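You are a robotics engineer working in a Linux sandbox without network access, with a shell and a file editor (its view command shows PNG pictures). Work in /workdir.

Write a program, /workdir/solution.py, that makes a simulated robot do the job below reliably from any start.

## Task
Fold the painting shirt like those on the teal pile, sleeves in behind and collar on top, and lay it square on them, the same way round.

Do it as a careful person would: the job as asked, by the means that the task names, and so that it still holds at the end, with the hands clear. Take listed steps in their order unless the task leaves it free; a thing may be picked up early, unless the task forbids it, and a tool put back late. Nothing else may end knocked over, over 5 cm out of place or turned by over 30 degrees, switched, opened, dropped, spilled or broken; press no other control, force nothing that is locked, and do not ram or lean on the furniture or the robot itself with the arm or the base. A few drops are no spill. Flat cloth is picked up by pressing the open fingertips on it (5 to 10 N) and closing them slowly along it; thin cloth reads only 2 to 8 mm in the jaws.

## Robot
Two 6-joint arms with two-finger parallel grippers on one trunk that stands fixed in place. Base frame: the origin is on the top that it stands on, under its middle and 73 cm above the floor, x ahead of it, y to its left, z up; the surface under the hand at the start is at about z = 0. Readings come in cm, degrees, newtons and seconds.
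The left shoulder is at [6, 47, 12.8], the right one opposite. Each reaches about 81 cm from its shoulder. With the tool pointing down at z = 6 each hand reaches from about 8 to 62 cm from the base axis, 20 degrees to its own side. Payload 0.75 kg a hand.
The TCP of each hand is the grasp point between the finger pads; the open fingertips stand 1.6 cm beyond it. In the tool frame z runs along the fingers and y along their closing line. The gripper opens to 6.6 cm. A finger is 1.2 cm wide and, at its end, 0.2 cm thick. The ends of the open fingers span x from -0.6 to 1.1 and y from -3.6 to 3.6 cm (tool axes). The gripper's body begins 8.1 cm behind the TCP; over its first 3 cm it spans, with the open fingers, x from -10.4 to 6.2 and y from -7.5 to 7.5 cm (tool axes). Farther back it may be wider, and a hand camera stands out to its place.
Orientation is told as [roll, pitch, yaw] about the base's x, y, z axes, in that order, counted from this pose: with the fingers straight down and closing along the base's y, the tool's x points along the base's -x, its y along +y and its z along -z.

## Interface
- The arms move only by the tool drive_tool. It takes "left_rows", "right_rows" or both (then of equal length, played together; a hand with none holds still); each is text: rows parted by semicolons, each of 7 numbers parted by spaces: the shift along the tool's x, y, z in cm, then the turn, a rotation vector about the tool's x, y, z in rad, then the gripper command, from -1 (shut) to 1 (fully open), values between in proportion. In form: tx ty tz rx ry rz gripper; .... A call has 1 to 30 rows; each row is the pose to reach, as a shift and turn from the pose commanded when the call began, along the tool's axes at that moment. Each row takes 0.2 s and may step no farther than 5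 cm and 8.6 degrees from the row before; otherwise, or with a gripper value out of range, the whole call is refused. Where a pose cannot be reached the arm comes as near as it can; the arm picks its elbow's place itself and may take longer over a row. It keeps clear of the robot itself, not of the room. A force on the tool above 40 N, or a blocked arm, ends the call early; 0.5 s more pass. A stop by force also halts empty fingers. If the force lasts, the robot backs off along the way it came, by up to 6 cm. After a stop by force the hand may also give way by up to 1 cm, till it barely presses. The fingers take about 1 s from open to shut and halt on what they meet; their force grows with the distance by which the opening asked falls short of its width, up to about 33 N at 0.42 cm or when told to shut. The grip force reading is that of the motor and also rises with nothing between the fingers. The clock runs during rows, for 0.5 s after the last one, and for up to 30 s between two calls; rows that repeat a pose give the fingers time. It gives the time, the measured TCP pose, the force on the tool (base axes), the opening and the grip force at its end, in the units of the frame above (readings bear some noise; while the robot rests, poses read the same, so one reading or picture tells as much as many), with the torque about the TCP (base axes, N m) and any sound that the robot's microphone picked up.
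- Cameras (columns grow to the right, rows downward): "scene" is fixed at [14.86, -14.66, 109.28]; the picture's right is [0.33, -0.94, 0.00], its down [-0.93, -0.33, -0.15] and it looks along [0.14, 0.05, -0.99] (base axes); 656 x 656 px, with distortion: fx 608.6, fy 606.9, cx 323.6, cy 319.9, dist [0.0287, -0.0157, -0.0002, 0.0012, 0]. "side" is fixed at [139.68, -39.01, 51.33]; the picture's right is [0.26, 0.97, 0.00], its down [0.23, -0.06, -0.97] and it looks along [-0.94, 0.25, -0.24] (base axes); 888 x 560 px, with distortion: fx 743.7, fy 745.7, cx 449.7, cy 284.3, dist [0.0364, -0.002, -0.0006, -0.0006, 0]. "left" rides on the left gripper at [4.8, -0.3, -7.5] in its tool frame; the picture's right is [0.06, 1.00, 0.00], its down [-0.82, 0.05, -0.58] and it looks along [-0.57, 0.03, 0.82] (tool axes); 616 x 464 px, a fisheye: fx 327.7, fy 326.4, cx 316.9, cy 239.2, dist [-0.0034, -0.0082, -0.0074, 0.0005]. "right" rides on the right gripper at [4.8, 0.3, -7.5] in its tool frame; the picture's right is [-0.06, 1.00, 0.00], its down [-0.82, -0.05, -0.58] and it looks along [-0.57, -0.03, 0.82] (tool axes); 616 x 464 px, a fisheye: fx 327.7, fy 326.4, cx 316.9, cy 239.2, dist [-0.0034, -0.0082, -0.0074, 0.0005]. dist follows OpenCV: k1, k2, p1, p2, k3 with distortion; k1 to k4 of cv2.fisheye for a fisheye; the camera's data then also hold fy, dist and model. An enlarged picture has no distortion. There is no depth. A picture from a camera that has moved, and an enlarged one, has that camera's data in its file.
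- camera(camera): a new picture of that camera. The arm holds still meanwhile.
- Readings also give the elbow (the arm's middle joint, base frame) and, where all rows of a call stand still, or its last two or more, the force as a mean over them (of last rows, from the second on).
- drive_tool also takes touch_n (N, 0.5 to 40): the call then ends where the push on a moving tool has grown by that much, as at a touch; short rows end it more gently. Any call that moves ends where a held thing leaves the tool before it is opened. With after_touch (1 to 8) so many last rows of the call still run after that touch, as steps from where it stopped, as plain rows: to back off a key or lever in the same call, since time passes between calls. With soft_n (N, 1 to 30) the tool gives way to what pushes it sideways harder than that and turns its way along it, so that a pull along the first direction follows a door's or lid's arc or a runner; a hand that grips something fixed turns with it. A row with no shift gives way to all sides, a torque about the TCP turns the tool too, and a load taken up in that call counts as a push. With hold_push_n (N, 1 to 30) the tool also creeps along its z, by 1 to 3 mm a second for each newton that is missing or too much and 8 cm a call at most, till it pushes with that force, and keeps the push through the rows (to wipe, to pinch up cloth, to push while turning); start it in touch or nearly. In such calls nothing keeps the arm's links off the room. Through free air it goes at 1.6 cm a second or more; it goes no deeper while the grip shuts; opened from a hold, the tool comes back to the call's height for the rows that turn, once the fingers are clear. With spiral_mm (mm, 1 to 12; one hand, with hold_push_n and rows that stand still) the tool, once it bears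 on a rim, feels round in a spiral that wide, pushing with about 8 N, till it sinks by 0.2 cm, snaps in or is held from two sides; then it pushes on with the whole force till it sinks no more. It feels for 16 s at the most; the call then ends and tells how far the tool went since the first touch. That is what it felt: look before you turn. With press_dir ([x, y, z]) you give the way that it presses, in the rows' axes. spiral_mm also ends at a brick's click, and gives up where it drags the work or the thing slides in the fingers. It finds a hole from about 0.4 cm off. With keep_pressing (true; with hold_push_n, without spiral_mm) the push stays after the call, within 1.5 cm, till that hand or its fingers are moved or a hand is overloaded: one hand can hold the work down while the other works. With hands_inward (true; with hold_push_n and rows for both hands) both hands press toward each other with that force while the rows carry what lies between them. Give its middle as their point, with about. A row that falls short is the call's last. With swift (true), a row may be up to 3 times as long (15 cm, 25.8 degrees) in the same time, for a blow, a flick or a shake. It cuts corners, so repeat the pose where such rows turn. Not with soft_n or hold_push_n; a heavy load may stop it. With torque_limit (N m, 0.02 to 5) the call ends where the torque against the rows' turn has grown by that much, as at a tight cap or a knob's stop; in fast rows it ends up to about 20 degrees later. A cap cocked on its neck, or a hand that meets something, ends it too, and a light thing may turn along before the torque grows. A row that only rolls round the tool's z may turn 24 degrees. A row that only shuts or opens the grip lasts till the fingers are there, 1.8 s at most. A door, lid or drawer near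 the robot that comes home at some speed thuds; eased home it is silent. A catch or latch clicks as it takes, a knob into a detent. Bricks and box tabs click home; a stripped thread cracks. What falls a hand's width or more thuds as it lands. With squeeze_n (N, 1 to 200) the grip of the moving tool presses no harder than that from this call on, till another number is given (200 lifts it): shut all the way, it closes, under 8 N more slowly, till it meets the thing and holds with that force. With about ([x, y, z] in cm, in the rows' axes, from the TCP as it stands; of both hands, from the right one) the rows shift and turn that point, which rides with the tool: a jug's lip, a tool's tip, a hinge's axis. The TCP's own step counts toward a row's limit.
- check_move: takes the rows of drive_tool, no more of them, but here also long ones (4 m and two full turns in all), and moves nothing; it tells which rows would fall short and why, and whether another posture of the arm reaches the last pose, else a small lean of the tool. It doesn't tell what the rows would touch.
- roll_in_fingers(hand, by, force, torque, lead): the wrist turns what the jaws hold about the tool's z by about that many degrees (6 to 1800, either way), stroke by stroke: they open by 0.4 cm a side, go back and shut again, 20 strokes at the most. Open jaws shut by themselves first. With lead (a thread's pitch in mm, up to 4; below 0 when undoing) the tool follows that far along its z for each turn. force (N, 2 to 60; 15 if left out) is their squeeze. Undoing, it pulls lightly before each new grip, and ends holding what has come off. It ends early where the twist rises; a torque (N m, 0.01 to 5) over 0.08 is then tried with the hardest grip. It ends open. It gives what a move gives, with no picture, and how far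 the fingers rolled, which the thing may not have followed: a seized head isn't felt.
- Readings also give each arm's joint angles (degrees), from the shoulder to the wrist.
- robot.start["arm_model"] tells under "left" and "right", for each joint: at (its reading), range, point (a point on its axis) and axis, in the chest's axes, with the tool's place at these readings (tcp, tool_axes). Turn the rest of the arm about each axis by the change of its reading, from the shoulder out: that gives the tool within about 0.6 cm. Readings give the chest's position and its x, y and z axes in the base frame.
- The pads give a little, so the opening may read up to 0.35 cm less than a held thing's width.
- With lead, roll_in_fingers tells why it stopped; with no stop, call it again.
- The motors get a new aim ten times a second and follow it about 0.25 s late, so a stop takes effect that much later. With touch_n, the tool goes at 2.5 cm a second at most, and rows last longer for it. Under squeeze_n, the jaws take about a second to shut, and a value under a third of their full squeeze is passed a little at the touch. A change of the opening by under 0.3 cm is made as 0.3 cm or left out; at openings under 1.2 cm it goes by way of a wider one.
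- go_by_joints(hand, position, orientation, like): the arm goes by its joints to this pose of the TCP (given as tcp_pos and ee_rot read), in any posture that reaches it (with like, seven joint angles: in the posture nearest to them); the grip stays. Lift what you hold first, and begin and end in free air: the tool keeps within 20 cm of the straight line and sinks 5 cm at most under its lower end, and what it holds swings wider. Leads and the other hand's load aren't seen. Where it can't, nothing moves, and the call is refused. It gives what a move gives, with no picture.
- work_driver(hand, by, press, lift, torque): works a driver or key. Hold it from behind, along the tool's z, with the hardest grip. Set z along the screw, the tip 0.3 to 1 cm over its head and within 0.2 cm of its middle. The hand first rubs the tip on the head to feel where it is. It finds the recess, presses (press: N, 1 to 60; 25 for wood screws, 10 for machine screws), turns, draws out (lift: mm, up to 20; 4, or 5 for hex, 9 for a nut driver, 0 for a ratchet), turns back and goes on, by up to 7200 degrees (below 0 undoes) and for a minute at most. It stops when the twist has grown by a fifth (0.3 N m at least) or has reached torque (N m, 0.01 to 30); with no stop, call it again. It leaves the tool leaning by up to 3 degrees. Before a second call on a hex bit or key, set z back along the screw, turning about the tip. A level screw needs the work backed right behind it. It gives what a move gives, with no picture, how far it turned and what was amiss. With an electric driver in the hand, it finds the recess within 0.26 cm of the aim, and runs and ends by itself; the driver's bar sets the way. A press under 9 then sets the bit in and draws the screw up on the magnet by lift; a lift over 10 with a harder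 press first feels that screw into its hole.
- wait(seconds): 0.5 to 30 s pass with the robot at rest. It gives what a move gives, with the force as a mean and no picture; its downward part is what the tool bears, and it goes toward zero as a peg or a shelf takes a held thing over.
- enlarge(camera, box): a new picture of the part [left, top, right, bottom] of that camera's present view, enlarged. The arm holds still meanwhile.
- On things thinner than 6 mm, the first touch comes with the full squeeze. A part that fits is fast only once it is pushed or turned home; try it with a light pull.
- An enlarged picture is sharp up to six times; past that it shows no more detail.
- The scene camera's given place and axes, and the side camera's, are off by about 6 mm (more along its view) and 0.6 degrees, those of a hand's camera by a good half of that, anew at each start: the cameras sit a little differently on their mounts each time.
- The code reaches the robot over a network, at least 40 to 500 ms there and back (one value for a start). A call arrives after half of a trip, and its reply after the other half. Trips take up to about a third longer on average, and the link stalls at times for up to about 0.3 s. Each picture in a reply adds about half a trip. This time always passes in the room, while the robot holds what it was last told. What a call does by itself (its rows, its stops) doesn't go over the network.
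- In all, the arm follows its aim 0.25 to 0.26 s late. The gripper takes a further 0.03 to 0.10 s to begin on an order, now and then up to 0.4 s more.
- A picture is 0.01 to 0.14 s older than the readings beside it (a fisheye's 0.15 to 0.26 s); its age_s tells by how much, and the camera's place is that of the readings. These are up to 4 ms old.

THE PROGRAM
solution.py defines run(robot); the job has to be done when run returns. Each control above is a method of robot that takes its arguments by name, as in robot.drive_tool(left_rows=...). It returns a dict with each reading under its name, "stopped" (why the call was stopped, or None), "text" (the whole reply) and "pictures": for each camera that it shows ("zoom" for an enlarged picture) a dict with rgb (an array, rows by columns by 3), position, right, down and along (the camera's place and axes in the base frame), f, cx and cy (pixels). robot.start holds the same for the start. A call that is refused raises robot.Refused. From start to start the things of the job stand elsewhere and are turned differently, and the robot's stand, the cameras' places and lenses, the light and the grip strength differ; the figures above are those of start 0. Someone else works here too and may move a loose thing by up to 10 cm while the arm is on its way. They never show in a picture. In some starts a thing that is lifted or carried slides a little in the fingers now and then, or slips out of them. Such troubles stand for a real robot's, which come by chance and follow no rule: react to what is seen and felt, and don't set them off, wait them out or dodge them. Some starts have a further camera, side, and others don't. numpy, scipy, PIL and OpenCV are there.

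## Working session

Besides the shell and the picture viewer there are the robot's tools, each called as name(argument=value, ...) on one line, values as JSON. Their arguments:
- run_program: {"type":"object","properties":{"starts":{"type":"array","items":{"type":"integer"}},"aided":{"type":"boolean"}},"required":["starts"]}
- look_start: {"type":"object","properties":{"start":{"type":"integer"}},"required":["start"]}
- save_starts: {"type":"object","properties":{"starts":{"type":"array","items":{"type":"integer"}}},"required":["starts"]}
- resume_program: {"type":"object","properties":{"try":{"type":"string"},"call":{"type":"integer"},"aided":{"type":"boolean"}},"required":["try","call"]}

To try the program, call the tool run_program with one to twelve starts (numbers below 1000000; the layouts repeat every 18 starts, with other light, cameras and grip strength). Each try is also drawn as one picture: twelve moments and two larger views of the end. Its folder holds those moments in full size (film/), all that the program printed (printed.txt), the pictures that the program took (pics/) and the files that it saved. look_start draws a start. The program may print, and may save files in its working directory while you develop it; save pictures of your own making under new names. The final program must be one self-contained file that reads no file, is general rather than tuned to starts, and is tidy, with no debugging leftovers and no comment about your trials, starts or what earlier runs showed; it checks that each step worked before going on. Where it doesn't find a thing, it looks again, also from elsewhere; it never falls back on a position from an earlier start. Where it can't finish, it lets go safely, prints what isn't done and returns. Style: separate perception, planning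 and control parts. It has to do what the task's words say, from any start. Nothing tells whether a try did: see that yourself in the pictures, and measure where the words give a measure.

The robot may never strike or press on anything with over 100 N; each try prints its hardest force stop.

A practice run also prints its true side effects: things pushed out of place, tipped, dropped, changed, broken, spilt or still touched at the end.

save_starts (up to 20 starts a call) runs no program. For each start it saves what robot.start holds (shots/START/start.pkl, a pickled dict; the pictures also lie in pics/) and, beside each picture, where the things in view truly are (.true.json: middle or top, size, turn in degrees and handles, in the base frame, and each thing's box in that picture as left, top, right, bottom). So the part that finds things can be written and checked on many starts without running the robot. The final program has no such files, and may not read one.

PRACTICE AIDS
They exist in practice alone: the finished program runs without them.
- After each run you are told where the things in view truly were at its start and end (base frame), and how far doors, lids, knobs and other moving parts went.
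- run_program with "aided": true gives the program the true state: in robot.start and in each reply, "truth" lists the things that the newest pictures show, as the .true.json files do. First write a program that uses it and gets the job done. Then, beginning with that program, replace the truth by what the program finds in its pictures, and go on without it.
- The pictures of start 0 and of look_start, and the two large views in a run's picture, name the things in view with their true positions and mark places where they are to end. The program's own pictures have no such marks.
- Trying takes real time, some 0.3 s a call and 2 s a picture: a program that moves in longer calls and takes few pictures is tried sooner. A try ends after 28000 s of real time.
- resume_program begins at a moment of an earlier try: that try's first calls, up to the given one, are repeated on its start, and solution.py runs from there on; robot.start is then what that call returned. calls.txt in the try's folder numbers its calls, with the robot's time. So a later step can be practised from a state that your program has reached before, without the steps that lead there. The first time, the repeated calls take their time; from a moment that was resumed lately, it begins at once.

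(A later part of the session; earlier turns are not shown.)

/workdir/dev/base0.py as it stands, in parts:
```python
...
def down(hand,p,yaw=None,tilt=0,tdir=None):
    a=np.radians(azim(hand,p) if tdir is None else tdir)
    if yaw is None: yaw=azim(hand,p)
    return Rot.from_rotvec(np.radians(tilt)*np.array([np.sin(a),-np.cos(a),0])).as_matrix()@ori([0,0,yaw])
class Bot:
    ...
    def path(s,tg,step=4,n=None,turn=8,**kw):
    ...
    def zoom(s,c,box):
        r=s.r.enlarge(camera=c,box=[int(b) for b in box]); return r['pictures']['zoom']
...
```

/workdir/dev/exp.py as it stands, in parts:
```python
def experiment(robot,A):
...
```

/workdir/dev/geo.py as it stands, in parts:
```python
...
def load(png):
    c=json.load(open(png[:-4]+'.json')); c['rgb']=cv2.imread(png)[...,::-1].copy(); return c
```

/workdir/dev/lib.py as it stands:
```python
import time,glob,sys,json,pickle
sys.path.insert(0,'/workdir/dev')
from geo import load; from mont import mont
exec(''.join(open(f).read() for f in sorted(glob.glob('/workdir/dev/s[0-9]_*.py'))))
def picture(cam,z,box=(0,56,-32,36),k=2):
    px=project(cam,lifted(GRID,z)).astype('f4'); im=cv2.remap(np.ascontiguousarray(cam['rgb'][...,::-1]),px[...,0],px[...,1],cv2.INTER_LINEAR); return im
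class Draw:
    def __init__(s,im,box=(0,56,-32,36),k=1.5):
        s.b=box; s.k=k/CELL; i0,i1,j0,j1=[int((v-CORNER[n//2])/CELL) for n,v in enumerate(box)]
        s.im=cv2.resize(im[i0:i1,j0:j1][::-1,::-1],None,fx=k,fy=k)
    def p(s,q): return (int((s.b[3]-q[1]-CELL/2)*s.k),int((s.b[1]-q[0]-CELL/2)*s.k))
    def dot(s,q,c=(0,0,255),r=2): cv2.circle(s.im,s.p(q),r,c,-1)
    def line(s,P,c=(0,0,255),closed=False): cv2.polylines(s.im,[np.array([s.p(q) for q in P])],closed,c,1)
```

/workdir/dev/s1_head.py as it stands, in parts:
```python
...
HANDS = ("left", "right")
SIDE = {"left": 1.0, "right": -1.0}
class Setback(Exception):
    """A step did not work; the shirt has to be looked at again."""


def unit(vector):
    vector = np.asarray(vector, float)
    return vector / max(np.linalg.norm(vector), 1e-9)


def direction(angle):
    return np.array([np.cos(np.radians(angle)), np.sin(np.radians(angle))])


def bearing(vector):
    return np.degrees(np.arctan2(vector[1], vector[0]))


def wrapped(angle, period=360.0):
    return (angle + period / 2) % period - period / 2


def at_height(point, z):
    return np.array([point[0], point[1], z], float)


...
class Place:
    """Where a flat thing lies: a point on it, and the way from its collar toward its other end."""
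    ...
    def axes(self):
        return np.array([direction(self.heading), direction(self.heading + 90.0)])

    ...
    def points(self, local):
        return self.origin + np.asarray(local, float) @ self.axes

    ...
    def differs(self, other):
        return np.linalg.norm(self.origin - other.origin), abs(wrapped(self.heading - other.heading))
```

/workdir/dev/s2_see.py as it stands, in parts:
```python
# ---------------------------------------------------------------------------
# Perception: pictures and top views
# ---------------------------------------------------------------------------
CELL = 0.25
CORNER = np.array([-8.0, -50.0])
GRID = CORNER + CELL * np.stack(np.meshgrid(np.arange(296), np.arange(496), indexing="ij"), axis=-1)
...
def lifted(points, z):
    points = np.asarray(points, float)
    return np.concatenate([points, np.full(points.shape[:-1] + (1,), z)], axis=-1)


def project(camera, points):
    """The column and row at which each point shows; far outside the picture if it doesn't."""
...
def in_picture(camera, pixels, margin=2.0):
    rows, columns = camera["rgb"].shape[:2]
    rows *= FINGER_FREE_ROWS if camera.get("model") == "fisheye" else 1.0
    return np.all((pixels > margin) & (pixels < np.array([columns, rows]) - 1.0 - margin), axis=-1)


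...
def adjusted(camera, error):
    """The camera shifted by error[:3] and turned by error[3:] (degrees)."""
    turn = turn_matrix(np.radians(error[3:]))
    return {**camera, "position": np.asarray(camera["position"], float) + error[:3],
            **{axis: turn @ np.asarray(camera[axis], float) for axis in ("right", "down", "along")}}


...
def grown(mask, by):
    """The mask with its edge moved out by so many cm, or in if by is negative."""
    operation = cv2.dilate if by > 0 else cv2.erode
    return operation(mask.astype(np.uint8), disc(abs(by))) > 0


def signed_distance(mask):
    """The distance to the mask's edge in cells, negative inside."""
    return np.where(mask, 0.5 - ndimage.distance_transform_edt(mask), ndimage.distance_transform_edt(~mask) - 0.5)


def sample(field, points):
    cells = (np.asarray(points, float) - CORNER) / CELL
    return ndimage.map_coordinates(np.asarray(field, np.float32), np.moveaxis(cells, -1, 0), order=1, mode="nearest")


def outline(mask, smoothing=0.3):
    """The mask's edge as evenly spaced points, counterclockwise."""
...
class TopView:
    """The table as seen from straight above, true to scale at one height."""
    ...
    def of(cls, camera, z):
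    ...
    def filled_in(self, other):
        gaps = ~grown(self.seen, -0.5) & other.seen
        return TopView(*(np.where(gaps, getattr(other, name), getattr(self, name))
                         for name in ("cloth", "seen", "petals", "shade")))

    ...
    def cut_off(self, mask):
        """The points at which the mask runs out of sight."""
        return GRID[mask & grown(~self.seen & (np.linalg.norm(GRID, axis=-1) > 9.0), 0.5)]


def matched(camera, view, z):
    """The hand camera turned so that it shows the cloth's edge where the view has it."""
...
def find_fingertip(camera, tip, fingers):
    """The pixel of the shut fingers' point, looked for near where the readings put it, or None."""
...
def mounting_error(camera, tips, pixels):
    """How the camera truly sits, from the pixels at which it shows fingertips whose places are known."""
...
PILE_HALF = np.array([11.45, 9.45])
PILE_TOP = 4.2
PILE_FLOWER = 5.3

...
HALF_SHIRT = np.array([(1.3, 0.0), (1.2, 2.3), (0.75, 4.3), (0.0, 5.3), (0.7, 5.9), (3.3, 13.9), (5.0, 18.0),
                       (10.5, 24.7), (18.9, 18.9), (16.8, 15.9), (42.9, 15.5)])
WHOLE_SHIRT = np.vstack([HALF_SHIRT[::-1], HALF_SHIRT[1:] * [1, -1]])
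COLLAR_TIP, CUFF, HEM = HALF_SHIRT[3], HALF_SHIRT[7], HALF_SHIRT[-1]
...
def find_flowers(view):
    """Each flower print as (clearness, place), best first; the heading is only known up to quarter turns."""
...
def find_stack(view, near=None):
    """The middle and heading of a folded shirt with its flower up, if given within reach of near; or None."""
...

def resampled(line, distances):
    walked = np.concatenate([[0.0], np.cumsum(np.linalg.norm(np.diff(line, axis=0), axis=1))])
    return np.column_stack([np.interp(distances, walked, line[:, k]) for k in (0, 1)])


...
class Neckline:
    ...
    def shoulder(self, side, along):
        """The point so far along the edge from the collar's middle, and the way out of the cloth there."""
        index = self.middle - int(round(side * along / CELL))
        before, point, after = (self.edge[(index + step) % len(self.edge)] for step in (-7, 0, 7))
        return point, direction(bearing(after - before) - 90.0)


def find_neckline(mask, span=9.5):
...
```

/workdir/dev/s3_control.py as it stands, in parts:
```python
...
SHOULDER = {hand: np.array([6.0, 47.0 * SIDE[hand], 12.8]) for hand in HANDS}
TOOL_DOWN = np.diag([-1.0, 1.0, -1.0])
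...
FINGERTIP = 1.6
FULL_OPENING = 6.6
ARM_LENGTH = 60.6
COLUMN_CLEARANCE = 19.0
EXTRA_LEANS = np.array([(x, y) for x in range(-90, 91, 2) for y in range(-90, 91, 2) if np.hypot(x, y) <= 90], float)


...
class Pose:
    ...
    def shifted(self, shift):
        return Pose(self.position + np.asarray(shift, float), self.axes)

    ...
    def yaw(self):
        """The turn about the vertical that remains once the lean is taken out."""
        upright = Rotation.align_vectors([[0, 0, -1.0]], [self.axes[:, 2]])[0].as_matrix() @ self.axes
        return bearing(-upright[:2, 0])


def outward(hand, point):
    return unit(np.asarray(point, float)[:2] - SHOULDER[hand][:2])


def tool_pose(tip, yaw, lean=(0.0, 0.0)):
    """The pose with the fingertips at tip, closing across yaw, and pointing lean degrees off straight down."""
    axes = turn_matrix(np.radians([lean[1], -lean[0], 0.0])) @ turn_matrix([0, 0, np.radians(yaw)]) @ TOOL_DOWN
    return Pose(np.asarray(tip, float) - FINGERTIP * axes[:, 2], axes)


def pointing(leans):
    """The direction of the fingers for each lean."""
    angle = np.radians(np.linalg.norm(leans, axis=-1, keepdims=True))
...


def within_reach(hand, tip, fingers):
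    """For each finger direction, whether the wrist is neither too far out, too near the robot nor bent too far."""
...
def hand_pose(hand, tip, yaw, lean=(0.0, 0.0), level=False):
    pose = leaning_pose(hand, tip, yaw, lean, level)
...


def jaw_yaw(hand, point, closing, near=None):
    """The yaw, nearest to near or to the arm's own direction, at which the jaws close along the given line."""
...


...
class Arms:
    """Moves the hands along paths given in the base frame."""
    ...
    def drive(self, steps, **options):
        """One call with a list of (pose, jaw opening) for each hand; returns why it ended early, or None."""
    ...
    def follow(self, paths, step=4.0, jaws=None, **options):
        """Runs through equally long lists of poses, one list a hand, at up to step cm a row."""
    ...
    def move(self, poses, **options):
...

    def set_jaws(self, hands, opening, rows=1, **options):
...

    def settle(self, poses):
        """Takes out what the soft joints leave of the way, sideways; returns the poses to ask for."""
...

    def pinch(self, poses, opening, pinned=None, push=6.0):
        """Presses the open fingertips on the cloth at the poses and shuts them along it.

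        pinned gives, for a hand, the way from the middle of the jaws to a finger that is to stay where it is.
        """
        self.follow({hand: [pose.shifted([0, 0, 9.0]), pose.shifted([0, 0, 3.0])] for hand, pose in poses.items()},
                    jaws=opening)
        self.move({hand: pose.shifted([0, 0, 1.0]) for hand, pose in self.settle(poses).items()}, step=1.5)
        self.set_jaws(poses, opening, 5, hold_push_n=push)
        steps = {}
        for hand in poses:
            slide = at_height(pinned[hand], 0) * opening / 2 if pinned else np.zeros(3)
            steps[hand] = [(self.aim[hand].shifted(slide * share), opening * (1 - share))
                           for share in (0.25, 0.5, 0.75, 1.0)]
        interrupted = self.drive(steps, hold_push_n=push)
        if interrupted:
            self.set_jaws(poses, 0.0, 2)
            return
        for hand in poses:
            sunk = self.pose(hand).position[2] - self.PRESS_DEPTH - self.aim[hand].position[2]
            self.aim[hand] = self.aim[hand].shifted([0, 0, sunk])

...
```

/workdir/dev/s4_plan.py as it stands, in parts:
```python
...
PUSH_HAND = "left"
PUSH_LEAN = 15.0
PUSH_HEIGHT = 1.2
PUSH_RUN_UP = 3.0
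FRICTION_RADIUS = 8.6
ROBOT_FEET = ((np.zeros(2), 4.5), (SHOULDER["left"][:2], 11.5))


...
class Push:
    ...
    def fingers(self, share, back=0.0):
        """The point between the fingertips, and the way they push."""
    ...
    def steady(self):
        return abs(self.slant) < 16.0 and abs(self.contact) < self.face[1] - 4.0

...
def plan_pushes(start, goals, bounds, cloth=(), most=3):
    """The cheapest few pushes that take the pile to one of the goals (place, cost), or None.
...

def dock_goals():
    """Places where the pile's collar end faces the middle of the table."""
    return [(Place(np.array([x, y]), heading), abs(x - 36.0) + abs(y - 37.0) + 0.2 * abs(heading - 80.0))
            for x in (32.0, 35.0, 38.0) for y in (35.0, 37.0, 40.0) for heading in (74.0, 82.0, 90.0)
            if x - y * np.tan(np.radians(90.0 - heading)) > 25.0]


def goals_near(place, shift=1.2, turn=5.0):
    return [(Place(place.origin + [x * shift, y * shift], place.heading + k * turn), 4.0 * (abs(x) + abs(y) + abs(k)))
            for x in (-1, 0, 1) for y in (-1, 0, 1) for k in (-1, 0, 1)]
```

View /workdir/dev/m1.png

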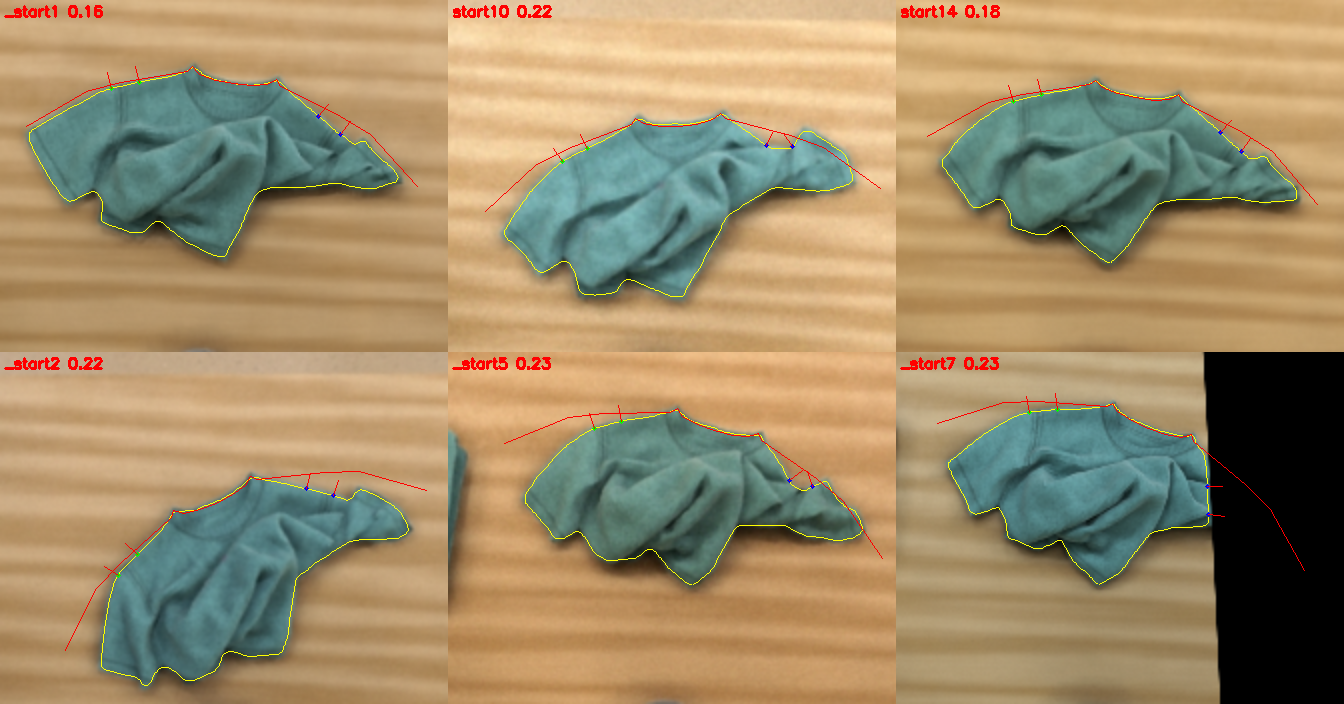

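```bash
cd /workdir
sed -i 's/^PILE_FLOWER = 5.3/PILE_FLOWER = 6.1/' dev/s2_see.py
cat >> dev/s2_see.py <<'E'


def outer_tips(mask):
    """The points that stick out of the cloth as (point, way out), those to the right and far from its middle first."""
    edge, middle = outline(mask, 0.5), GRID[mask].mean(axis=0)
    reach = np.linalg.norm(edge - middle, axis=1)
    peaks = np.flatnonzero(reach == ndimage.maximum_filter1d(reach, int(5.0 / CELL), mode="wrap"))
    peaks = sorted(peaks, key=lambda k: -reach[k] - 0.35 * (edge[k] - middle) @ [0.3, -0.95])
    return [(edge[k], unit(edge[k] - middle)) for k in peaks]


def edge_along(mask, start, way, limit=40.0):
    """How far from start the cloth ends in the given direction."""
    steps = np.arange(0.0, limit, 0.1)
    inside = np.flatnonzero(sample(mask, start + np.outer(steps, way)) > 0.4)
    return steps[inside[-1]] if len(inside) else 0.0


def polygon_mask(points):
    cells = np.round(16 * (np.asarray(points) - CORNER) / CELL).astype(np.int32)[:, ::-1]
    return cv2.fillPoly(np.zeros(GRID.shape[:2], np.uint8), [np.ascontiguousarray(cells)], 1, shift=4) > 0


def area(mask):
    return mask.sum() * CELL ** 2


@dataclass
class Spread:
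    """A shirt lying lengthwise; the place's origin is between the collar's tips and its heading toward the hem."""
    place: Place
    mask: np.ndarray

    def side(self, side, ahead):
        """How far out from the middle line the cloth reaches."""
        return edge_along(self.mask, self.place.point(ahead), direction(self.place.heading + 90.0 * side), 30.0)

    def top(self, left):
        return 12.0 - edge_along(self.mask, self.place.point(12.0, left), direction(self.place.heading + 180.0), 18.0)

    def hem(self, left):
        return 25.0 + edge_along(self.mask, self.place.point(25.0, left), direction(self.place.heading), 25.0)

    def cuff(self, side):
        """The sleeve's upper outer corner, in the shirt's own axes."""
        edge = self.place.local(outline(self.mask))
        edge = edge[edge[:, 0] < 24.0]
        return edge[np.argmax(edge @ [-0.2, side])]


def fit_open(mask, neckline):
    """Where the open shirt's outline fits the mask best."""
    distance = CELL * signed_distance(mask)
    model = resampled(np.vstack([WHOLE_SHIRT, WHOLE_SHIRT[:1]]), np.arange(0.0, 172.0, 1.0))
    weight = np.where(np.abs(model[:, 1]) > 16.5, 0.3, 1.0)
    heading = bearing(GRID[mask].mean(axis=0) - neckline.place.origin)
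    fit = optimize.least_squares(lambda p: weight * sample(distance, Place(p[:2], p[2]).points(model)),
                                 [*neckline.place.origin, heading], loss="soft_l1", f_scale=0.5,
                                 x_scale=[1.0, 1.0, 3.0], method="trf", jac=lambda p: np.column_stack([
                                     weight * (sample(distance, Place(p[:2] + step[:2], p[2] + step[2]).points(model))
                                               - sample(distance, Place(p[:2], p[2]).points(model))) / step.sum()
                                     for step in np.diag([0.1, 0.1, 0.3])]))
    return Spread(Place(fit.x[:2], fit.x[2]), mask)


def open_faults(spread):
    """What keeps the shirt from lying open, as shares of what can be put up with."""
    whole = polygon_mask(spread.place.points(WHOLE_SHIRT))
    missing = grown(whole, -1.0) & ~spread.mask
    out = spread.place.local(GRID)[..., 1]
    return {"body": area(missing & (np.abs(out) < 15.9)) / 25.0,
            "sleeves": max(area(missing & (side * out > 15.9)) for side in (1, -1)) / 25.0,
            "cuffs": max(CUFF[1] - side * spread.cuff(side)[1] for side in (1, -1)) / 3.0,
            "beyond": area(spread.mask & ~grown(whole, 1.5)) / 30.0}


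def fit_strip(spread):
    """The shirt with its sides folded in, placed by its long edges and its collar."""
    rows = np.arange(6.0, 38.0, 1.0)
    middles = [(spread.side(1, row) - spread.side(-1, row)) / 2 for row in rows]
    slope, offset = np.polyfit(rows, middles, 1)
    strip = Spread(Place(spread.place.point(0.0, offset), spread.place.heading + np.degrees(np.arctan(slope))),
                   spread.mask)
    tips = np.mean([min(strip.top(side * out) for out in np.arange(3.0, 8.0, 0.25)) for side in (1, -1)])
    return Spread(Place(strip.place.point(tips), strip.place.heading), spread.mask)


def strip_faults(strip):
    sides = np.array([[strip.side(side, row) for row in np.arange(4.0, 40.0, 1.0)] for side in (1, -1)])
    width = np.median(sides.sum(axis=0))
    return {"width": abs(width - 2 * PILE_HALF[1]) / 2.2,
            "bulge": (sides.max() - width / 2) / 1.8,
            "dent": (width / 2 - sides.min()) / 3.0,
            "length": abs(np.median([strip.hem(out) for out in range(-6, 7)]) - HEM[0]) / 3.0}


@dataclass
class Packet:
    """A folded shirt; the place's origin is its middle and its heading points to the fold."""
    place: Place
    half: np.ndarray
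    sticking_out: float
    hollow: float
    flower: np.ndarray


def fit_packet(view, mask):
    flowers = [flower for _, flower in find_flowers(view) if sample(mask, [flower.origin])[0] > 0.5]
    if not flowers:
        return None
    flower, edge = flowers[0], outline(mask)
    guess = flower.heading + 90.0 * np.round((bearing(flower.origin - GRID[mask].mean(axis=0)) - flower.heading) / 90)
    fits = []
    for heading in guess + np.arange(-15.0, 15.1, 1.0):
        local = Place(flower.origin, heading).local(edge)
        low, high = np.percentile(local, [[3, 12], [88, 88]], axis=0)[:, [0, 1], [0, 1]]
        beyond = np.max(np.maximum(low - local, local - high), axis=1)
        fits.append((np.mean(np.minimum(np.abs(beyond), 1.5)), heading, low, high, beyond))
    _, heading, low, high, beyond = min(fits, key=lambda fit: fit[0])
    place = Place(Place(flower.origin, heading).points((low + high) / 2), wrapped(heading))
    return Packet(place, (high - low) / 2 + 0.1, beyond.max(), -beyond.min(), place.local(flower.origin))


def packet_faults(packet):
    return {"length": abs(packet.half[0] - PILE_HALF[0]) / 1.1, "width": abs(packet.half[1] - PILE_HALF[1]) / 1.1,
            "sticking out": packet.sticking_out / 1.5, "hollow": packet.hollow / 3.5,
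            "off the middle": abs(packet.flower[1]) / 2.0}
E
cat >> dev/s4_plan.py <<'E'


# ---------------------------------------------------------------------------
# Planning: pinches and the ways that the cloth is taken along
# ---------------------------------------------------------------------------

OTHER = {"left": "right", "right": "left"}
FOLD_LINE = 9.3
COLLAR_OVERLAP = 3.3
TRAIL = 15.0
LANE_START = 35.0

# The hands' x, z and forward lean: the hem swings out past the table and is drawn back over it, face down.
LIFT = ((36.0, 20.0, 0.0), (40.0, 38.0, 10.0), (44.0, 46.0, 25.0))
LAY = ((52.0, 41.0, 50.0), (56.0, 39.0, 85.0), (56.0, 35.0, 80.0), (46.0, 31.0, 80.0), (34.0, 20.0, 70.0),
       (26.0, 11.0, 35.0), (18.0, 5.0, 10.0), (10.0, 1.0, 0.0))

# How far the grip is past the pile's middle, its height and its lean toward the collar.
CLIMB = ((-17.0, 7.0, 20.0), (-13.5, 11.0, 30.0), (-7.0, 11.0, 30.0), (-2.0, 8.8, 20.0), (3.0, 7.2, 10.0))


@dataclass
class Pinch:
    """A pinch of an edge: one fingertip stays on the cloth at spot, and the other sweeps the edge toward it."""
    pose: Pose
    spot: np.ndarray
    out: np.ndarray
    opening: float


def edge_pinch(hand, edge, out, inside, opening, lean=(0.0, 0.0), near=None, z=0.0):
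    out = unit(out)
    spot = np.asarray(edge, float) - inside * out
    middle = spot + out * opening / 2
    pose = hand_pose(hand, at_height(middle, z), jaw_yaw(hand, middle, out, near), lean, level=True)
    return Pinch(pose, spot, out, opening)


def lean_apart(hand, distance):
    """The lean that keeps two grippers clear of each other whose fingertips are so far apart."""
    return np.array([0.0, -SIDE[hand]]) * np.clip(2.6 * (26.5 - distance), 0.0, 32.0)


def straight_shoulder(neckline, side):
    """How far from the collar's middle the shoulder's edge still runs smoothly."""
    _, first = neckline.shoulder(side, 8.5)
    for along in np.arange(9.0, 16.1, 0.5):
        _, out = neckline.shoulder(side, along + 0.5)
        if out @ first < np.cos(np.radians(24.0)):
            return along - 0.5
    return 16.0


def shoulder_pinches(neckline):
    """A pinch for each hand on a shoulder, and how far apart the two spots are in the open shirt."""
    along = max(min(straight_shoulder(neckline, side) for side in (1, -1)), 10.5)
    width = 2.0 * (resampled(HALF_SHIRT, [along])[0, 1] - 0.5)
    edges = sorted((neckline.shoulder(side, along) for side in (1, -1)), key=lambda edge: -edge[0][1])
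    pinches = {}
    for hand, (point, out) in zip(HANDS, edges):
        lean = lean_apart(hand, np.linalg.norm(edges[0][0] - edges[1][0]) - 2.0)
        pinches[hand] = edge_pinch(hand, point, out, 3.0, 4.8, lean, near=-75.0 * SIDE[hand])
    return pinches, width


def lay_paths(width, middle):
    """From the table up, out and back down, with the shoulders held taut."""
    paths = {}
    for hand in HANDS:
        paths[hand] = [hand_pose(hand, [x, middle + SIDE[hand] * width / 2, z], -90.0 * SIDE[hand],
                                 lean_apart(hand, width) * np.cos(np.radians(lean)) + [lean, 0.0])
                       for x, z, lean in LIFT + LAY]
    return paths


def side_pinches(spread, own):
    """The own hand takes the cuff; the other reaches across for the side near the hem."""
    side, place = SIDE[own], spread.place
    cuff = edge_pinch(own, place.points(spread.cuff(side)), [-0.1, side] @ place.axes, 1.8, 3.8)
    ahead = spread.hem(side * 12.0) - 5.0
    edge = place.point(ahead, side * spread.side(side, ahead))
    return {own: cuff, OTHER[own]: edge_pinch(OTHER[own], edge, direction(place.heading + side * 132.0), 2.5, 4.0,
                                              z=0.3)}


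def side_fold_paths(place, own, grips, height):
    """Half circles about the fold line, from the poses at which the hands hold the cloth."""
    side, paths = SIDE[own], {}
    for hand, grip in grips.items():
        ahead, out = place.local(grip.tip[:2])
        radius = side * out - FOLD_LINE
        paths[hand] = [hand_pose(hand, at_height(place.point(ahead, side * (FOLD_LINE + radius * np.cos(angle))),
                                                 0.9 * radius * np.sin(angle) + height * angle / np.pi
                                                 + (0.0 if hand == own else 0.5)),
                                 grip.yaw, grip.lean * (1.0 - 0.6 * angle / np.pi))
                       for angle in np.radians([15, 35, 60, 90, 120, 145, 165, 180])]
    return paths


def collar_pinches(strip):
    pinches = {}
    for hand in HANDS:
        side = SIDE[hand]
        out, along = [-0.9, 0.42 * side] @ strip.place.axes, [-0.42, -0.9 * side] @ strip.place.axes
        pinches[hand] = edge_pinch(hand, strip.place.point(strip.top(7.5 * side), 7.5 * side), out, 3.0, 4.6,
                                   26.0 * along)
    return pinches


def half_fold_paths(strip, grips):
    """Arcs that take the collar's tips a little past the hem."""
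    hem = np.median([strip.hem(out) for out in range(-7, 8)])
    paths = {}
    for hand, grip in grips.items():
        ahead, out = strip.place.local(grip.tip[:2])
        span = hem + COLLAR_OVERLAP - 2.0 * ahead
        paths[hand] = [hand_pose(hand, at_height(strip.place.point(ahead + span * share, out),
                                                 2.3 * share + 0.4 * span * max(np.sin(np.pi * share), 0.0) ** 0.8),
                                 grip.yaw + 50.0 * SIDE[hand] * share,
                                 (1.0 - share) * grip.lean + share * np.array([0.0, -32.0 * SIDE[hand]]))
                       for share in (0.08, 0.2, 0.35, 0.5, 0.65, 0.8, 0.92, 1.0)]
    return paths


def fold_pinch(packet, z=0.0):
    place = packet.place
    return edge_pinch(PUSH_HAND, place.point(packet.half[0]), direction(place.heading), 2.6, 5.0,
                      near=place.heading % 360.0 - 90.0, z=z)


def tow_path(packet, grip, pile):
    """Takes the packet by its fold, like a cart by its shaft, to the start of the lane in line with the pile."""
    heading = packet.place.heading
    axle = grip.tip[:2] - TRAIL * direction(heading)
    goal = pile.point(-LANE_START)
    ahead, aside = pile.local(axle)
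    if abs(aside) < 2.5 and ahead > -LANE_START - 2.0 and abs(wrapped(heading - pile.heading)) < 20.0:
        return []
    course = min((bearing(goal - axle) + back for back in (0.0, 180.0)),
                 key=lambda way: abs(wrapped(way - heading)) + abs(wrapped(pile.heading - way)))
    course = heading + wrapped(course - heading) if np.linalg.norm(goal - axle) > 4.0 else heading
    final = course + wrapped(pile.heading - course)
    stops = ([(axle, way) for way in np.linspace(heading, course, 2 + int(abs(course - heading) / 10))]
             + [(goal, way) for way in np.linspace(course, final, 2 + int(abs(final - course) / 10))])
    return [hand_pose(PUSH_HAND, at_height(point + TRAIL * direction(way), 1.8), grip.yaw + way - heading)
            for point, way in stops]


def climb_path(packet, grip, pile):
    """Up over the pile's collar end and along it, till the packet's middle is over the pile's."""
    ahead, aside = packet.place.local(grip.tip[:2])
    yaw = grip.yaw + wrapped(pile.heading - packet.place.heading)
    return [hand_pose(PUSH_HAND, at_height(pile.point(past, aside), z), yaw, -lean * direction(pile.heading))
            for past, z, lean in CLIMB + ((ahead, PILE_TOP + 1.8, 3.0),)]
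E
python3 - <<'E'
p='/workdir/dev/s3_control.py'; s=open(p).read()
s=s.replace('''        return bearing(-upright[:2, 0])
''','''        return bearing(-upright[:2, 0])

    @property
    def lean(self):
        return np.degrees(np.arccos(np.clip(-self.axes[2, 2], -1.0, 1.0))) * unit(self.axes[:2, 2])
''')
i=s.index('    def pinch(self')
s=s[:i]+'''    def arrive(self, paths, **options):
        """Follows the paths and then makes up for what the hands have fallen short by."""
        self.follow(paths, **options)
        self.move(self.settle({hand: path[-1] for hand, path in paths.items()}))

    def pinch(self, pinches, push=6.0):
        """Presses the open fingertips on the cloth and shuts them along it; returns the poses of the grips."""
        poses = {hand: pinch.pose for hand, pinch in pinches.items()}
        opening = max(pinch.opening for pinch in pinches.values())
        self.follow({hand: [pose.shifted([0, 0, 9.0]), pose.shifted([0, 0, 3.0])] for hand, pose in poses.items()},
                    jaws=opening)
        self.move({hand: pose.shifted([0, 0, 1.0]) for hand, pose in self.settle(poses).items()}, step=1.5)
        self.set_jaws(poses, opening, 5, hold_push_n=push)
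        interrupted = self.drive({hand: [(self.aim[hand].shifted(at_height(-pinch.out * share * opening / 2, 0.0)),
                                          opening * (1 - share)) for share in (0.25, 0.5, 0.75, 1.0)]
                                  for hand, pinch in pinches.items()}, hold_push_n=push)
        if interrupted:
            self.set_jaws(poses, 0.0, 2)
        else:
            for hand in poses:
                sunk = self.pose(hand).position[2] - self.PRESS_DEPTH - self.aim[hand].position[2]
                self.aim[hand] = self.aim[hand].shifted([0, 0, sunk])
        self.check_grips(poses)
        return {hand: Pose(self.pose(hand).position, pose.axes) for hand, pose in poses.items()}

    def holds(self, hand):
        return self.jaws[hand] == 0.0 and 0.07 < self.opening(hand) < 2.0

    def check_grips(self, hands):
        for hand in hands:
            if not self.holds(hand):
                raise Missed(f"the {hand} hand holds no cloth")

    def release(self, strokes, opening=2.2, rise=8.0):
        """Opens the jaws, strokes the pinched edge flat along the given shifts and lifts the hands."""
        self.set_jaws(strokes, opening, 2)
        self.follow({hand: [hand_pose(hand, self.aim[hand].tip + at_height(stroke, up), self.aim[hand].yaw,
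                                      self.aim[hand].lean) for up in (0.3, rise)]
                     for hand, stroke in strokes.items()}, step=2.0)

    def go(self, hand, pose):
        """Goes by the joints through free air, which also makes the commanded pose a known one again."""
        turn = Rotation.from_matrix(pose.axes @ TOOL_DOWN).as_euler("xyz", degrees=True)
        way = bearing(outward(hand, pose.position))
        posture = [-way, 0.0, 0.0, 90.0, 0.0, 70.0, wrapped(pose.yaw - way)]
        try:
            self.reading = self.robot.go_by_joints(hand=hand, position=pose.position.tolist(),
                                                   orientation=turn.tolist(), like=[float(a) for a in posture])
        except self.robot.Refused as refusal:
            raise Setback(str(refusal)) from refusal
        self.aim[hand] = self.pose(hand) if self.reading["stopped"] else pose

    def hover(self, poses, height=14.0):
        for hand, pose in poses.items():
            self.go(hand, hand_pose(hand, at_height(pose.tip, height), pose.yaw, pose.lean))

    def park(self, hands=HANDS):
        for hand in hands:
            pose = hand_pose(hand, PARKED[hand], 0.0)
            if np.linalg.norm(self.aim[hand].position - pose.position) > 0.1:
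                self.go(hand, pose)
'''
s=s.replace("COLUMN_CLEARANCE = 19.0\n","COLUMN_CLEARANCE = 19.0\nPARKED = {\"left\": (29.0, 56.0, 31.0), \"right\": (30.0, -48.0, 28.0)}\n")
open(p,'w').write(s)
p='/workdir/dev/s1_head.py'; s=open(p).read()
s=s.replace('''looked at again."""
''','''looked at again."""


class Missed(Setback):
    """The jaws shut on nothing."""
''')
open(p,'w').write(s)
p='/workdir/dev/s4_plan.py'; s=open(p).read()
s=s.replace("abs(self.slant) < 16.0","abs(self.slant) < 21.0")
open(p,'w').write(s)
E
cat > dev/s5_job.py <<'E'


# ---------------------------------------------------------------------------
# Control: looking
# ---------------------------------------------------------------------------

class Eyes:
    """Takes top views with the scene camera, and with the hands' cameras where that one doesn't see."""

    SHOWN_TIPS = ({"left": (42.0, 16.0, 14.0), "right": (23.0, -5.0, 14.0)},
                  {"left": (23.0, 8.0, 14.0), "right": (44.0, -6.0, 14.0)})
    SEARCH = ((30.0, -20.0), (32.0, 45.0), (30.0, 15.0), (12.0, -15.0), (12.0, 18.0))

    def __init__(self, robot, arms):
        self.robot, self.arms = robot, arms
        self.error = np.zeros(6)

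    def picture(self, camera):
        return self.robot.camera(camera=camera)["pictures"][camera]

    def calibrate(self):
        """Shows the scene camera the fingertips, to learn how it sits."""
        tips, pixels = [], []
        self.arms.set_jaws(HANDS, 0.0)
        for places in self.SHOWN_TIPS:
            for hand, tip in places.items():
                way = outward(hand, tip)
                self.arms.go(hand, hand_pose(hand, tip, bearing(way), 70.0 * way))
            camera = self.picture("scene")
            for pose in map(self.arms.pose, HANDS):
                tip = pose.tip + 0.25 * pose.axes[:, 0]
                pixel = find_fingertip(camera, tip, pose.axes[:, 2])
                if pixel is not None:
                    tips.append(tip)
                    pixels.append(pixel)
            self.arms.park()
        if tips:
            self.error = mounting_error(camera, np.array(tips), np.array(pixels))
        self.arms.set_jaws(HANDS, FULL_OPENING)

    def from_above(self, z):
        self.arms.park()
        return TopView.of(adjusted(self.picture("scene"), self.error), z)

    def from_hand(self, view, target, z):
        """The view with its gaps around the target filled in by the nearer hand's camera."""
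        hand = "left" if target[1] > 8.0 else "right"
        pose = viewing_pose(hand, target)
        if pose is None:
            return view
        self.arms.go(hand, pose)
        camera = self.picture(hand)
        self.arms.park()
        return view.filled_in(TopView.of(matched(camera, view, z), z))

    def shirt(self, pile, z=0.5):
        """A view that shows the whole shirt, and its mask."""
        view, search = self.from_above(z), iter(self.SEARCH)
        for _ in range(2):
            while view.shirt(pile) is None:
                target = next(search, None)
                if target is None:
                    raise Setback("the shirt is nowhere to be seen")
                view = self.from_hand(view, target, z)
            gap = view.cut_off(view.shirt(pile))
            if len(gap) < 12:
                break
            view = self.from_hand(view, gap.mean(axis=0), z)
        return view, view.shirt(pile)

    def stack(self, near=None, z=PILE_TOP):
        """The place of the topmost folded shirt, or None."""
        view = self.from_above(z)
        for target in ([] if near is None else [near.origin]) + [self.SEARCH[1], self.SEARCH[2], None]:
            place = find_stack(view, near)
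            if target is None or (place is not None and whole_flower(view, place)):
                return place
            view = self.from_hand(view, target if place is None else place.origin, z)


# ---------------------------------------------------------------------------
# The job
# ---------------------------------------------------------------------------

def worst(faults):
    name = max(faults, key=faults.get)
    return name, faults[name]


class Job:
    ATTEMPTS = 1
    SPREADING_MOVES = 5

    def __init__(self, robot):
        self.arms = Arms(robot)
        self.eyes = Eyes(robot, self.arms)
        self.pile = None
        self.pile_home = None

    def run(self):
        self.arms.park()
        self.eyes.calibrate()
        self.pile = self.eyes.stack()
        if self.pile is None:
            raise Setback("the pile is nowhere to be seen")
        spread = self.spread_out()
        strip = self.fold_sides(spread)
        self.fold_in_half(strip)
        self.dock_pile()
        self.lay_on_pile()
        self.return_pile()

    def pinch(self, pinches):
        self.arms.hover({hand: pinch.pose for hand, pinch in pinches.items()})
        return self.arms.pinch(pinches)

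    def spread_out(self):
        """Gets the shirt to lie open and face down, with its collar toward the robot."""
        for _ in range(self.SPREADING_MOVES):
            view, mask = self.eyes.shirt(self.pile)
            neckline = find_neckline(mask)
            spread = fit_open(mask, neckline)
            if worst(open_faults(spread))[1] < 1.0 and abs(wrapped(spread.place.heading)) < 15.0:
                return spread
            if neckline.misfit < 0.3 and np.ptp(GRID[mask], axis=0).max() > 30.0:
                self.lay_out(neckline)
            else:
                self.draw_apart(*outer_tips(mask)[0])
        raise Setback("the shirt doesn't lie open")

    def draw_apart(self, tip, out):
        """Drags the heap to the right by a tip, which brings out the shoulders."""
        hand = "right" if np.linalg.norm(tip - SHOULDER["right"][:2]) < 60.0 else "left"
        grip = self.pinch({hand: edge_pinch(hand, tip, out, 3.2, 5.0)})[hand]
        end = min(-19.0, tip[1] - 20.0)
        yaw = grip.yaw + np.clip(wrapped(-90.0 - bearing(out)), -60.0, 60.0) if hand == "right" else -80.0
        self.arms.follow({hand: [hand_pose(hand, at_height(grip.tip, 6.0), grip.yaw, grip.lean)]
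                          + [hand_pose(hand, point, yaw) for point in
                             ((28.0, tip[1] - 12.0, 7.0), (28.0, end + 2.0, 5.0), (28.0, end, 1.5))]})
        self.arms.release({hand: [0.0, -1.0]}, opening=4.0, rise=10.0)

    def lay_out(self, neckline):
        pinches, width = shoulder_pinches(neckline)
        grips = self.pinch(pinches)
        corners = self.pile.points(PILE_HALF * [[-1, -1], [0, -1]])
        middle = np.clip(corners[:, 1].min() - 29.0, -3.0, 0.0)
        paths = lay_paths(width, middle)
        for hand, grip in grips.items():
            paths[hand].insert(0, hand_pose(hand, at_height(grip.tip, 8.0), grip.yaw, grip.lean))
        self.arms.follow({hand: path[:len(LIFT) + 1] for hand, path in paths.items()})
        self.arms.check_grips(HANDS)
        self.arms.follow({hand: path[len(LIFT) + 1:] for hand, path in paths.items()}, step=3.0)
        self.arms.release({hand: [-3.5, 2.4 * SIDE[hand]] for hand in HANDS}, opening=2.6)

    def fold_sides(self, spread):
        for own, height in (("left", 1.3), ("right", 1.6)):
            grips = self.pinch(side_pinches(spread, own))
            self.arms.arrive(side_fold_paths(spread.place, own, grips, height), step=2.5)
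            self.arms.check_grips(HANDS)
            self.arms.release({hand: [0.0, -2.0 * SIDE[own]] @ spread.place.axes for hand in HANDS})
            spread = Spread(spread.place, self.eyes.shirt(self.pile)[1])
        strip = fit_strip(spread)
        strip_faults(strip)
        return strip

    def fold_in_half(self, strip):
        grips = self.pinch(collar_pinches(strip))
        self.arms.arrive(half_fold_paths(strip, grips), step=2.5)
        self.arms.check_grips(HANDS)
        self.arms.release({hand: [3.0, 0.6 * SIDE[hand]] @ strip.place.axes for hand in HANDS})

    def packet(self):
        view, mask = self.eyes.shirt(self.pile, 1.5)
        packet = fit_packet(view, mask)
        if packet is None:
            raise Setback("the flower isn't on top")
        packet_faults(packet)
        return packet, mask

    def push(self, push):
        stages = [push.fingers(share, back) for share, back in push.stages()]
        yaw = jaw_yaw(PUSH_HAND, stages[4][0], direction(stages[4][1] + 90.0)) - stages[4][1]
        poses = [hand_pose(PUSH_HAND, at_height(tip, PUSH_HEIGHT), yaw + way, PUSH_LEAN * direction(way))
                 for tip, way in stages]
        self.arms.hover({PUSH_HAND: poses[0]})
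        self.arms.move({PUSH_HAND: poses[0]}, jaws=FULL_OPENING, step=3.0)
        self.arms.follow({PUSH_HAND: poses[1:]}, step=1.2)
        self.arms.move({PUSH_HAND: poses[-1].shifted([0, 0, 11.0])})

    def slide_pile(self, goals, arrived, cloth=(), z=PILE_TOP):
        bounds = np.maximum([41.5, 42.0], self.pile_home.origin + 1.5)
        for _ in range(6):
            if arrived(self.pile):
                return
            pushes = plan_pushes(self.pile, goals, bounds, cloth)
            if pushes is None:
                raise Setback("there is no way to slide the pile")
            self.push(pushes[0])
            self.pile = self.eyes.stack(pushes[0].place(), z) or pushes[0].place()
        raise Setback("the pile doesn't go where it is pushed")

    def dock_pile(self):
        _, mask = self.packet()
        self.pile = self.pile_home = self.eyes.stack(self.pile)
        self.slide_pile(dock_goals(), docked, outline(mask)[::4])

    def lay_on_pile(self):
        packet, _ = self.packet()
        grip = self.pinch({PUSH_HAND: fold_pinch(packet)})[PUSH_HAND]
        self.arms.arrive({PUSH_HAND: tow_path(packet, grip, self.pile) + climb_path(packet, grip, self.pile)}, step=2.5)
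        self.arms.check_grips([PUSH_HAND])
        shift = at_height(direction(self.pile.heading), 0.0)
        self.arms.drive({PUSH_HAND: [(self.arms.aim[PUSH_HAND].shifted(shift * opening / 2), opening)
                                     for opening in (1.5, 3.0)]})
        self.arms.move({PUSH_HAND: self.arms.aim[PUSH_HAND].shifted([0, 0, 9.0])}, step=2.0)

    def return_pile(self):
        self.eyes.from_above(PILE_TOP + 1.5)
        self.slide_pile(goals_near(self.pile_home),
                        lambda place: np.all(np.less(place.differs(self.pile_home), (2.6, 12.0))), z=PILE_TOP + 3.0)


def run(robot):
    Job(robot).run()
E
cat >> dev/s4_plan.py <<'E'


def viewing_pose(hand, target):
    """A pose from which the hand's camera looks down on the target as steeply as it can, past the fingers."""
    for back in (45.0, 35.0, 25.0, 15.0, 0.0):
        for turn in (0, 30, -30, 60, -60, 90, -90, 120, -120):
            yaw = bearing(outward(hand, target)) + turn
            lean = -back * direction(yaw)
            camera = at_height(target - 32.0 * np.tan(np.radians(57.0 - back)) * direction(yaw), 32.0)
            tip = camera + tool_pose([0, 0, 0], yaw, lean).axes @ [-4.8, 0.0, 7.5 + FINGERTIP]
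            if tip[0] > 14.0 and abs(tip[1]) < 58.0 and within_reach(hand, tip, pointing(lean[None]))[0]:
                return tool_pose(tip, yaw, lean)
    return None
E
python3 - <<'E'
p='/workdir/dev/s4_plan.py'; s=open(p).read()
i=s.index('def dock_goals'); j=s.index('def goals_near')
s=s[:i]+'''def docked(place, spare=0.0):
    """Whether the pile's collar end faces the middle of the table, with room for the packet in line with it."""
    lane = place.point(-LANE_START)
    return (62.0 + 2 * spare < place.heading < 108.0 - 2 * spare and 23.0 + spare < lane[0] < 42.0 - spare
            and -6.0 + spare < lane[1] < 11.0 - spare)


def dock_goals():
    places = [Place(np.array([x, y]), heading) for x in (30.0, 33.0, 36.0, 39.0, 41.0)
              for y in (32.0, 35.0, 38.0, 41.0) for heading in (70.0, 77.0, 84.0, 92.0)]
    return [(place, 0.5 * np.linalg.norm(place.origin - [36.0, 36.0]) + 0.1 * place.heading)
            for place in places if docked(place, 2.5)]


'''+s[j:]
s=s.replace("LANE_START = 35.0\n","").replace("FRICTION_RADIUS = 8.6\n","FRICTION_RADIUS = 8.6\nLANE_START = 35.0\n")
open(p,'w').write(s)
p='/workdir/dev/s2_see.py'; s=open(p).read()
s=s.replace('''def resampled(''','''def whole_flower(view, place):
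    return sample(view.seen, place.points([(PILE_FLOWER + x, y) for x in (-3, 3) for y in (-3, 3)])).min() > 0.5


def resampled(''')
open(p,'w').write(s)
E
cp dev/dbg.py dev/dbg_old.py
cat > dev/dbg.py <<'E'
# ---- dev only
import time, json, traceback, pickle
_T0 = time.time(); _S={'n':0,'im':None,'cams':[],'truth':{}}
def LOG(*a):
    with open('log.txt','a') as f: print(*a,file=f)
def F(v,n=1): return str(np.round(np.asarray(v,float),n).tolist()).replace(' ','')
def FD(d): return ' '.join('%s %.2f'%kv for kv in d.items())
def PL(p): return 'None' if p is None else F([*p.origin,p.heading])
def after(owner,name,fn,before=None):
    g=globals(); f=g[name] if owner is None else getattr(owner,name)
    def w(*a,**k):
        if before: before(*a,**k)
        r=f(*a,**k); fn(r,*a,**k); return r
    if owner is None: g[name]=w
    else: setattr(owner,name,w)
def _drive(t,self,steps,**o):
    LOG('    drive #%d t%.1f n%d'%(_S['n'],self.reading['time'],len(next(iter(steps.values())))),o.get('hold_push_n',''),*['%s tip%s err%s F%s o%.2f'%(h[0],F(self.pose(h).tip),F(self.pose(h).position-s[-1][0].position),F(self.reading[h+'_contact_force'],0),self.opening(h)) for h,s in steps.items()],t or '')
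after(Arms,'drive',_drive)
after(Arms,'go',lambda r,s,h,p: s.reading['stopped'] and LOG('  GO stopped',h,F(p.tip),s.reading['stopped']))
def _ortho(cam,z):
    px=project(cam,lifted(GRID,z)); im=cv2.remap(np.ascontiguousarray(cam['rgb'][...,::-1]),px[...,0].astype('f4'),px[...,1].astype('f4'),cv2.INTER_LINEAR); im[~in_picture(cam,px)]=0; return im
_of=TopView.of.__func__
def _of2(cls,cam,z):
    im=_ortho(cam,z)
    if cam.get('model')=='fisheye': g=_S['im'].sum(2)==0; _S['im'][g]=im[g]
    else: _S['im']=im; _S['name']='v%03d_%s.png'%(_S['n'],_S.get('step','')); _S['marks']=[]
    _save(); return _of(cls,cam,z)
TopView.of=classmethod(_of2)
def _save():
    im=cv2.resize(_S['im'],None,fx=2,fy=2)
    for P,c in _S['marks']:
        q=((np.atleast_2d(P)-CORNER)/CELL*2+0.5)[:,::-1].round().astype(np.int32)
        cv2.polylines(im,[q],False,c,1) if len(q)>1 else cv2.circle(im,tuple(int(v) for v in q[0]),2,c,-1)
    cv2.imwrite(_S['name'],im[::-1,::-1])
def MARK(P,c=(0,0,255)):
    if _S['im'] is not None: _S['marks'].append((np.asarray(P,float),c)); _save()
def RECT(p,h,c=(0,0,255)): MARK(p.points(h*np.array([[1,1],[1,-1],[-1,-1],[-1,1],[1,1]])),c)
def TP(): return [F([*t['centre'][:2],t['yaw']-90]) for k,t in sorted(_S['truth'].items()) if 'folded' in k]
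def TS():
    t=_S['truth'].get('teal painting shirt'); return '' if not t else 'true mid%s corners%s neck%s top%s open%s'%(F(t['centre']),F(t['own_corners']),F(t['neck']),t['top_z'],t['lies_open'])
after(None,'mounting_error',lambda r,c,t,p: LOG('calib',len(t),F(r,2),'raw',F(p-project(c,t)),'res',F(p-project(adjusted(c,r),t))))
after(None,'matched',lambda r,c,v,z: LOG('  wrist shift',F(r['position']-c['position']),'turn %.1f'%np.degrees(np.arccos(min(1,np.dot(unit(r['along']),unit(c['along'])))))))
after(Eyes,'stack',lambda r,*a,**k: (LOG('stack',PL(r),'true',TP()),r and RECT(r,PILE_HALF)))
after(Eyes,'shirt',lambda r,*a,**k: LOG('look #%d area %.0f'%(_S['n'],area(r[1])),TS()))
after(None,'find_neckline',lambda r,*a,**k: LOG('neck',PL(r.place),'%.2f'%r.misfit))
after(None,'open_faults',lambda r,s: (LOG('OPEN',PL(s.place),FD(r)),MARK(s.place.points(WHOLE_SHIRT),(0,200,255))))
after(None,'strip_faults',lambda r,s: (LOG('STRIP',PL(s.place),FD(r)),MARK(s.place.points([(0,0),(42.9,0)]))))
after(None,'packet_faults',lambda r,p: (LOG('PACKET',PL(p.place),F(2*p.half),FD(r)),RECT(p.place,p.half)))
after(None,'plan_pushes',lambda r,*a,**k: LOG('pushes',r and ' | '.join('w%d s%d l%.0f t%.0f c%.1f ->%s'%(wrapped(p.way-p.slant),p.slant,p.length,p.turn,p.contact,PL(p.place())) for p in r)))
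after(Arms,'pinch',lambda r,s,p,**k: LOG('  pinched',*['%s%s want%s o%.2f'%(h[0],F(g.tip),F(p[h].spot),s.opening(h)) for h,g in r.items()]),lambda s,p,**k: [MARK([q.spot,q.spot+q.out*q.opening],(255,0,0)) for q in p.values()])
def _step(n):
    def b(s,*a,**k): _S['step']=n; LOG('==',n,'#%d t%.0f real %.0f'%(_S['n'],s.arms.reading['time'],time.time()-_T0))
    after(Job,n,lambda *a,**k: None,b)
for _n in STEPS if 'STEPS' in globals() else ('draw_apart','lay_out','fold_sides','fold_in_half','dock_pile','lay_on_pile','return_pile'):
    if hasattr(Job,_n): _step(_n)
class Spy:
    def __init__(s,r): s._r=r; s.start=r.start; s.Refused=r.Refused
    def __getattr__(s,k):
        f=getattr(s._r,k)
        def g(**kw):
            r=f(**kw); _S['n']+=1
            for t in r.get('truth') or []: _S['truth'][t['name']+(str(t['centre'][2]>2) if 'folded' in t['name'] else '')]=t
            return r
        return g
_run=run
def run(robot):
    robot=Spy(robot)
    try: experiment(robot) if 'experiment' in globals() else _run(robot)
    except Exception as e:
        LOG(traceback.format_exc()); print('EXC',repr(e)[:200])
    LOG('END #%d real %.0f'%(_S['n'],time.time()-_T0))
E
echo > dev/none.py; dev/build.sh dev/none.py
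cat > dev/t2.py <<'E'
from lib import *
class R: 
    pass
c=load(sorted(glob.glob('/workdir/runs/029_start0/pics/*zoom.png'))[0]); print(sorted(glob.glob('/workdir/runs/029_start0/pics/*zoom.png')))
v=TopView.of(c,0.5); m=v.shirt(); n=find_neckline(m); s=fit_open(m,n); print(n.place,n.misfit,s.place,open_faults(s))
p,w=shoulder_pinches(n); print(w,[(q.spot,q.pose.yaw,q.pose.lean) for q in p.values()]); lay_paths(w,-3); lay_paths(20,0)
for own in HANDS:
    p=side_pinches(s,own); print([(q.spot.round(1),round(q.pose.yaw),q.pose.lean.round()) for q in p.values()]); side_fold_paths(s.place,own,{h:q.pose for h,q in p.items()},1.3)
Z=sorted(glob.glob('/workdir/runs/031_start0/pics/*zoom.png'))
v=TopView.of(load(Z[-2]),0.5); st=fit_strip(Spread(s.place,v.shirt())); print(st.place,strip_faults(st)); p=collar_pinches(st); half_fold_paths(st,{h:q.pose for h,q in p.items()})
v=TopView.of(load(Z[-1]),1.5); k=fit_packet(v,v.shirt()); print(k,packet_faults(k)); g=fold_pinch(k); D=Place(np.array([36,37.]),80); print(g.pose.yaw,[(q.tip.round(),round(q.yaw)) for q in tow_path(k,g.pose,D)+climb_path(k,g.pose,D)])
for h,t in (('right',(16,-14)),('right',(30,-15)),('left',(35,48)),('right',(40,-20))): q=viewing_pose(h,np.array(t,float)); print(q.tip.round(),round(q.yaw),q.lean.round())
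print(len(dock_goals()))
E
cd dev; python3 t2.py
```

```text
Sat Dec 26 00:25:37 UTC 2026
['/workdir/runs/029_start0/pics/034_zoom.png']
Place(origin=array([4.86140634, 2.80846734]), heading=np.float64(-2.1729168525923814)) 0.15543726689785303 Place(origin=array([4.87502203, 3.50354312]), heading=np.float64(-1.1340491604341871)) {'body': np.float64(0.0), 'sleeves': np.float64(0.1875), 'cuffs': np.float64(0.6083431054517542), 'beyond': np.float64(0.0)}
28.765679487176765 [(array([11.51030736, 17.03789423]), np.float64(-107.79656315283559), array([-10., -30.])), (array([ 11.35528279, -10.91072139]), np.float64(111.86696361889648), array([-12.,  30.]))]Traceback (most recent call last):
  File "/workdir/dev/t2.py", line 8, in <module>
    p=side_pinches(s,own); print([(q.spot.round(1),round(q.pose.yaw),q.pose.lean.round()) for q in p.values()]); side_fold_paths(s.place,own,{h:q.pose for h,q in p.items()},1.3)
  File "<string>", line 927, in side_pinches
  File "<string>", line 880, in edge_pinch
  File "<string>", line 578, in hand_pose
lib.Setback: the right hand can't reach [43.2 18.5  0.3]
```

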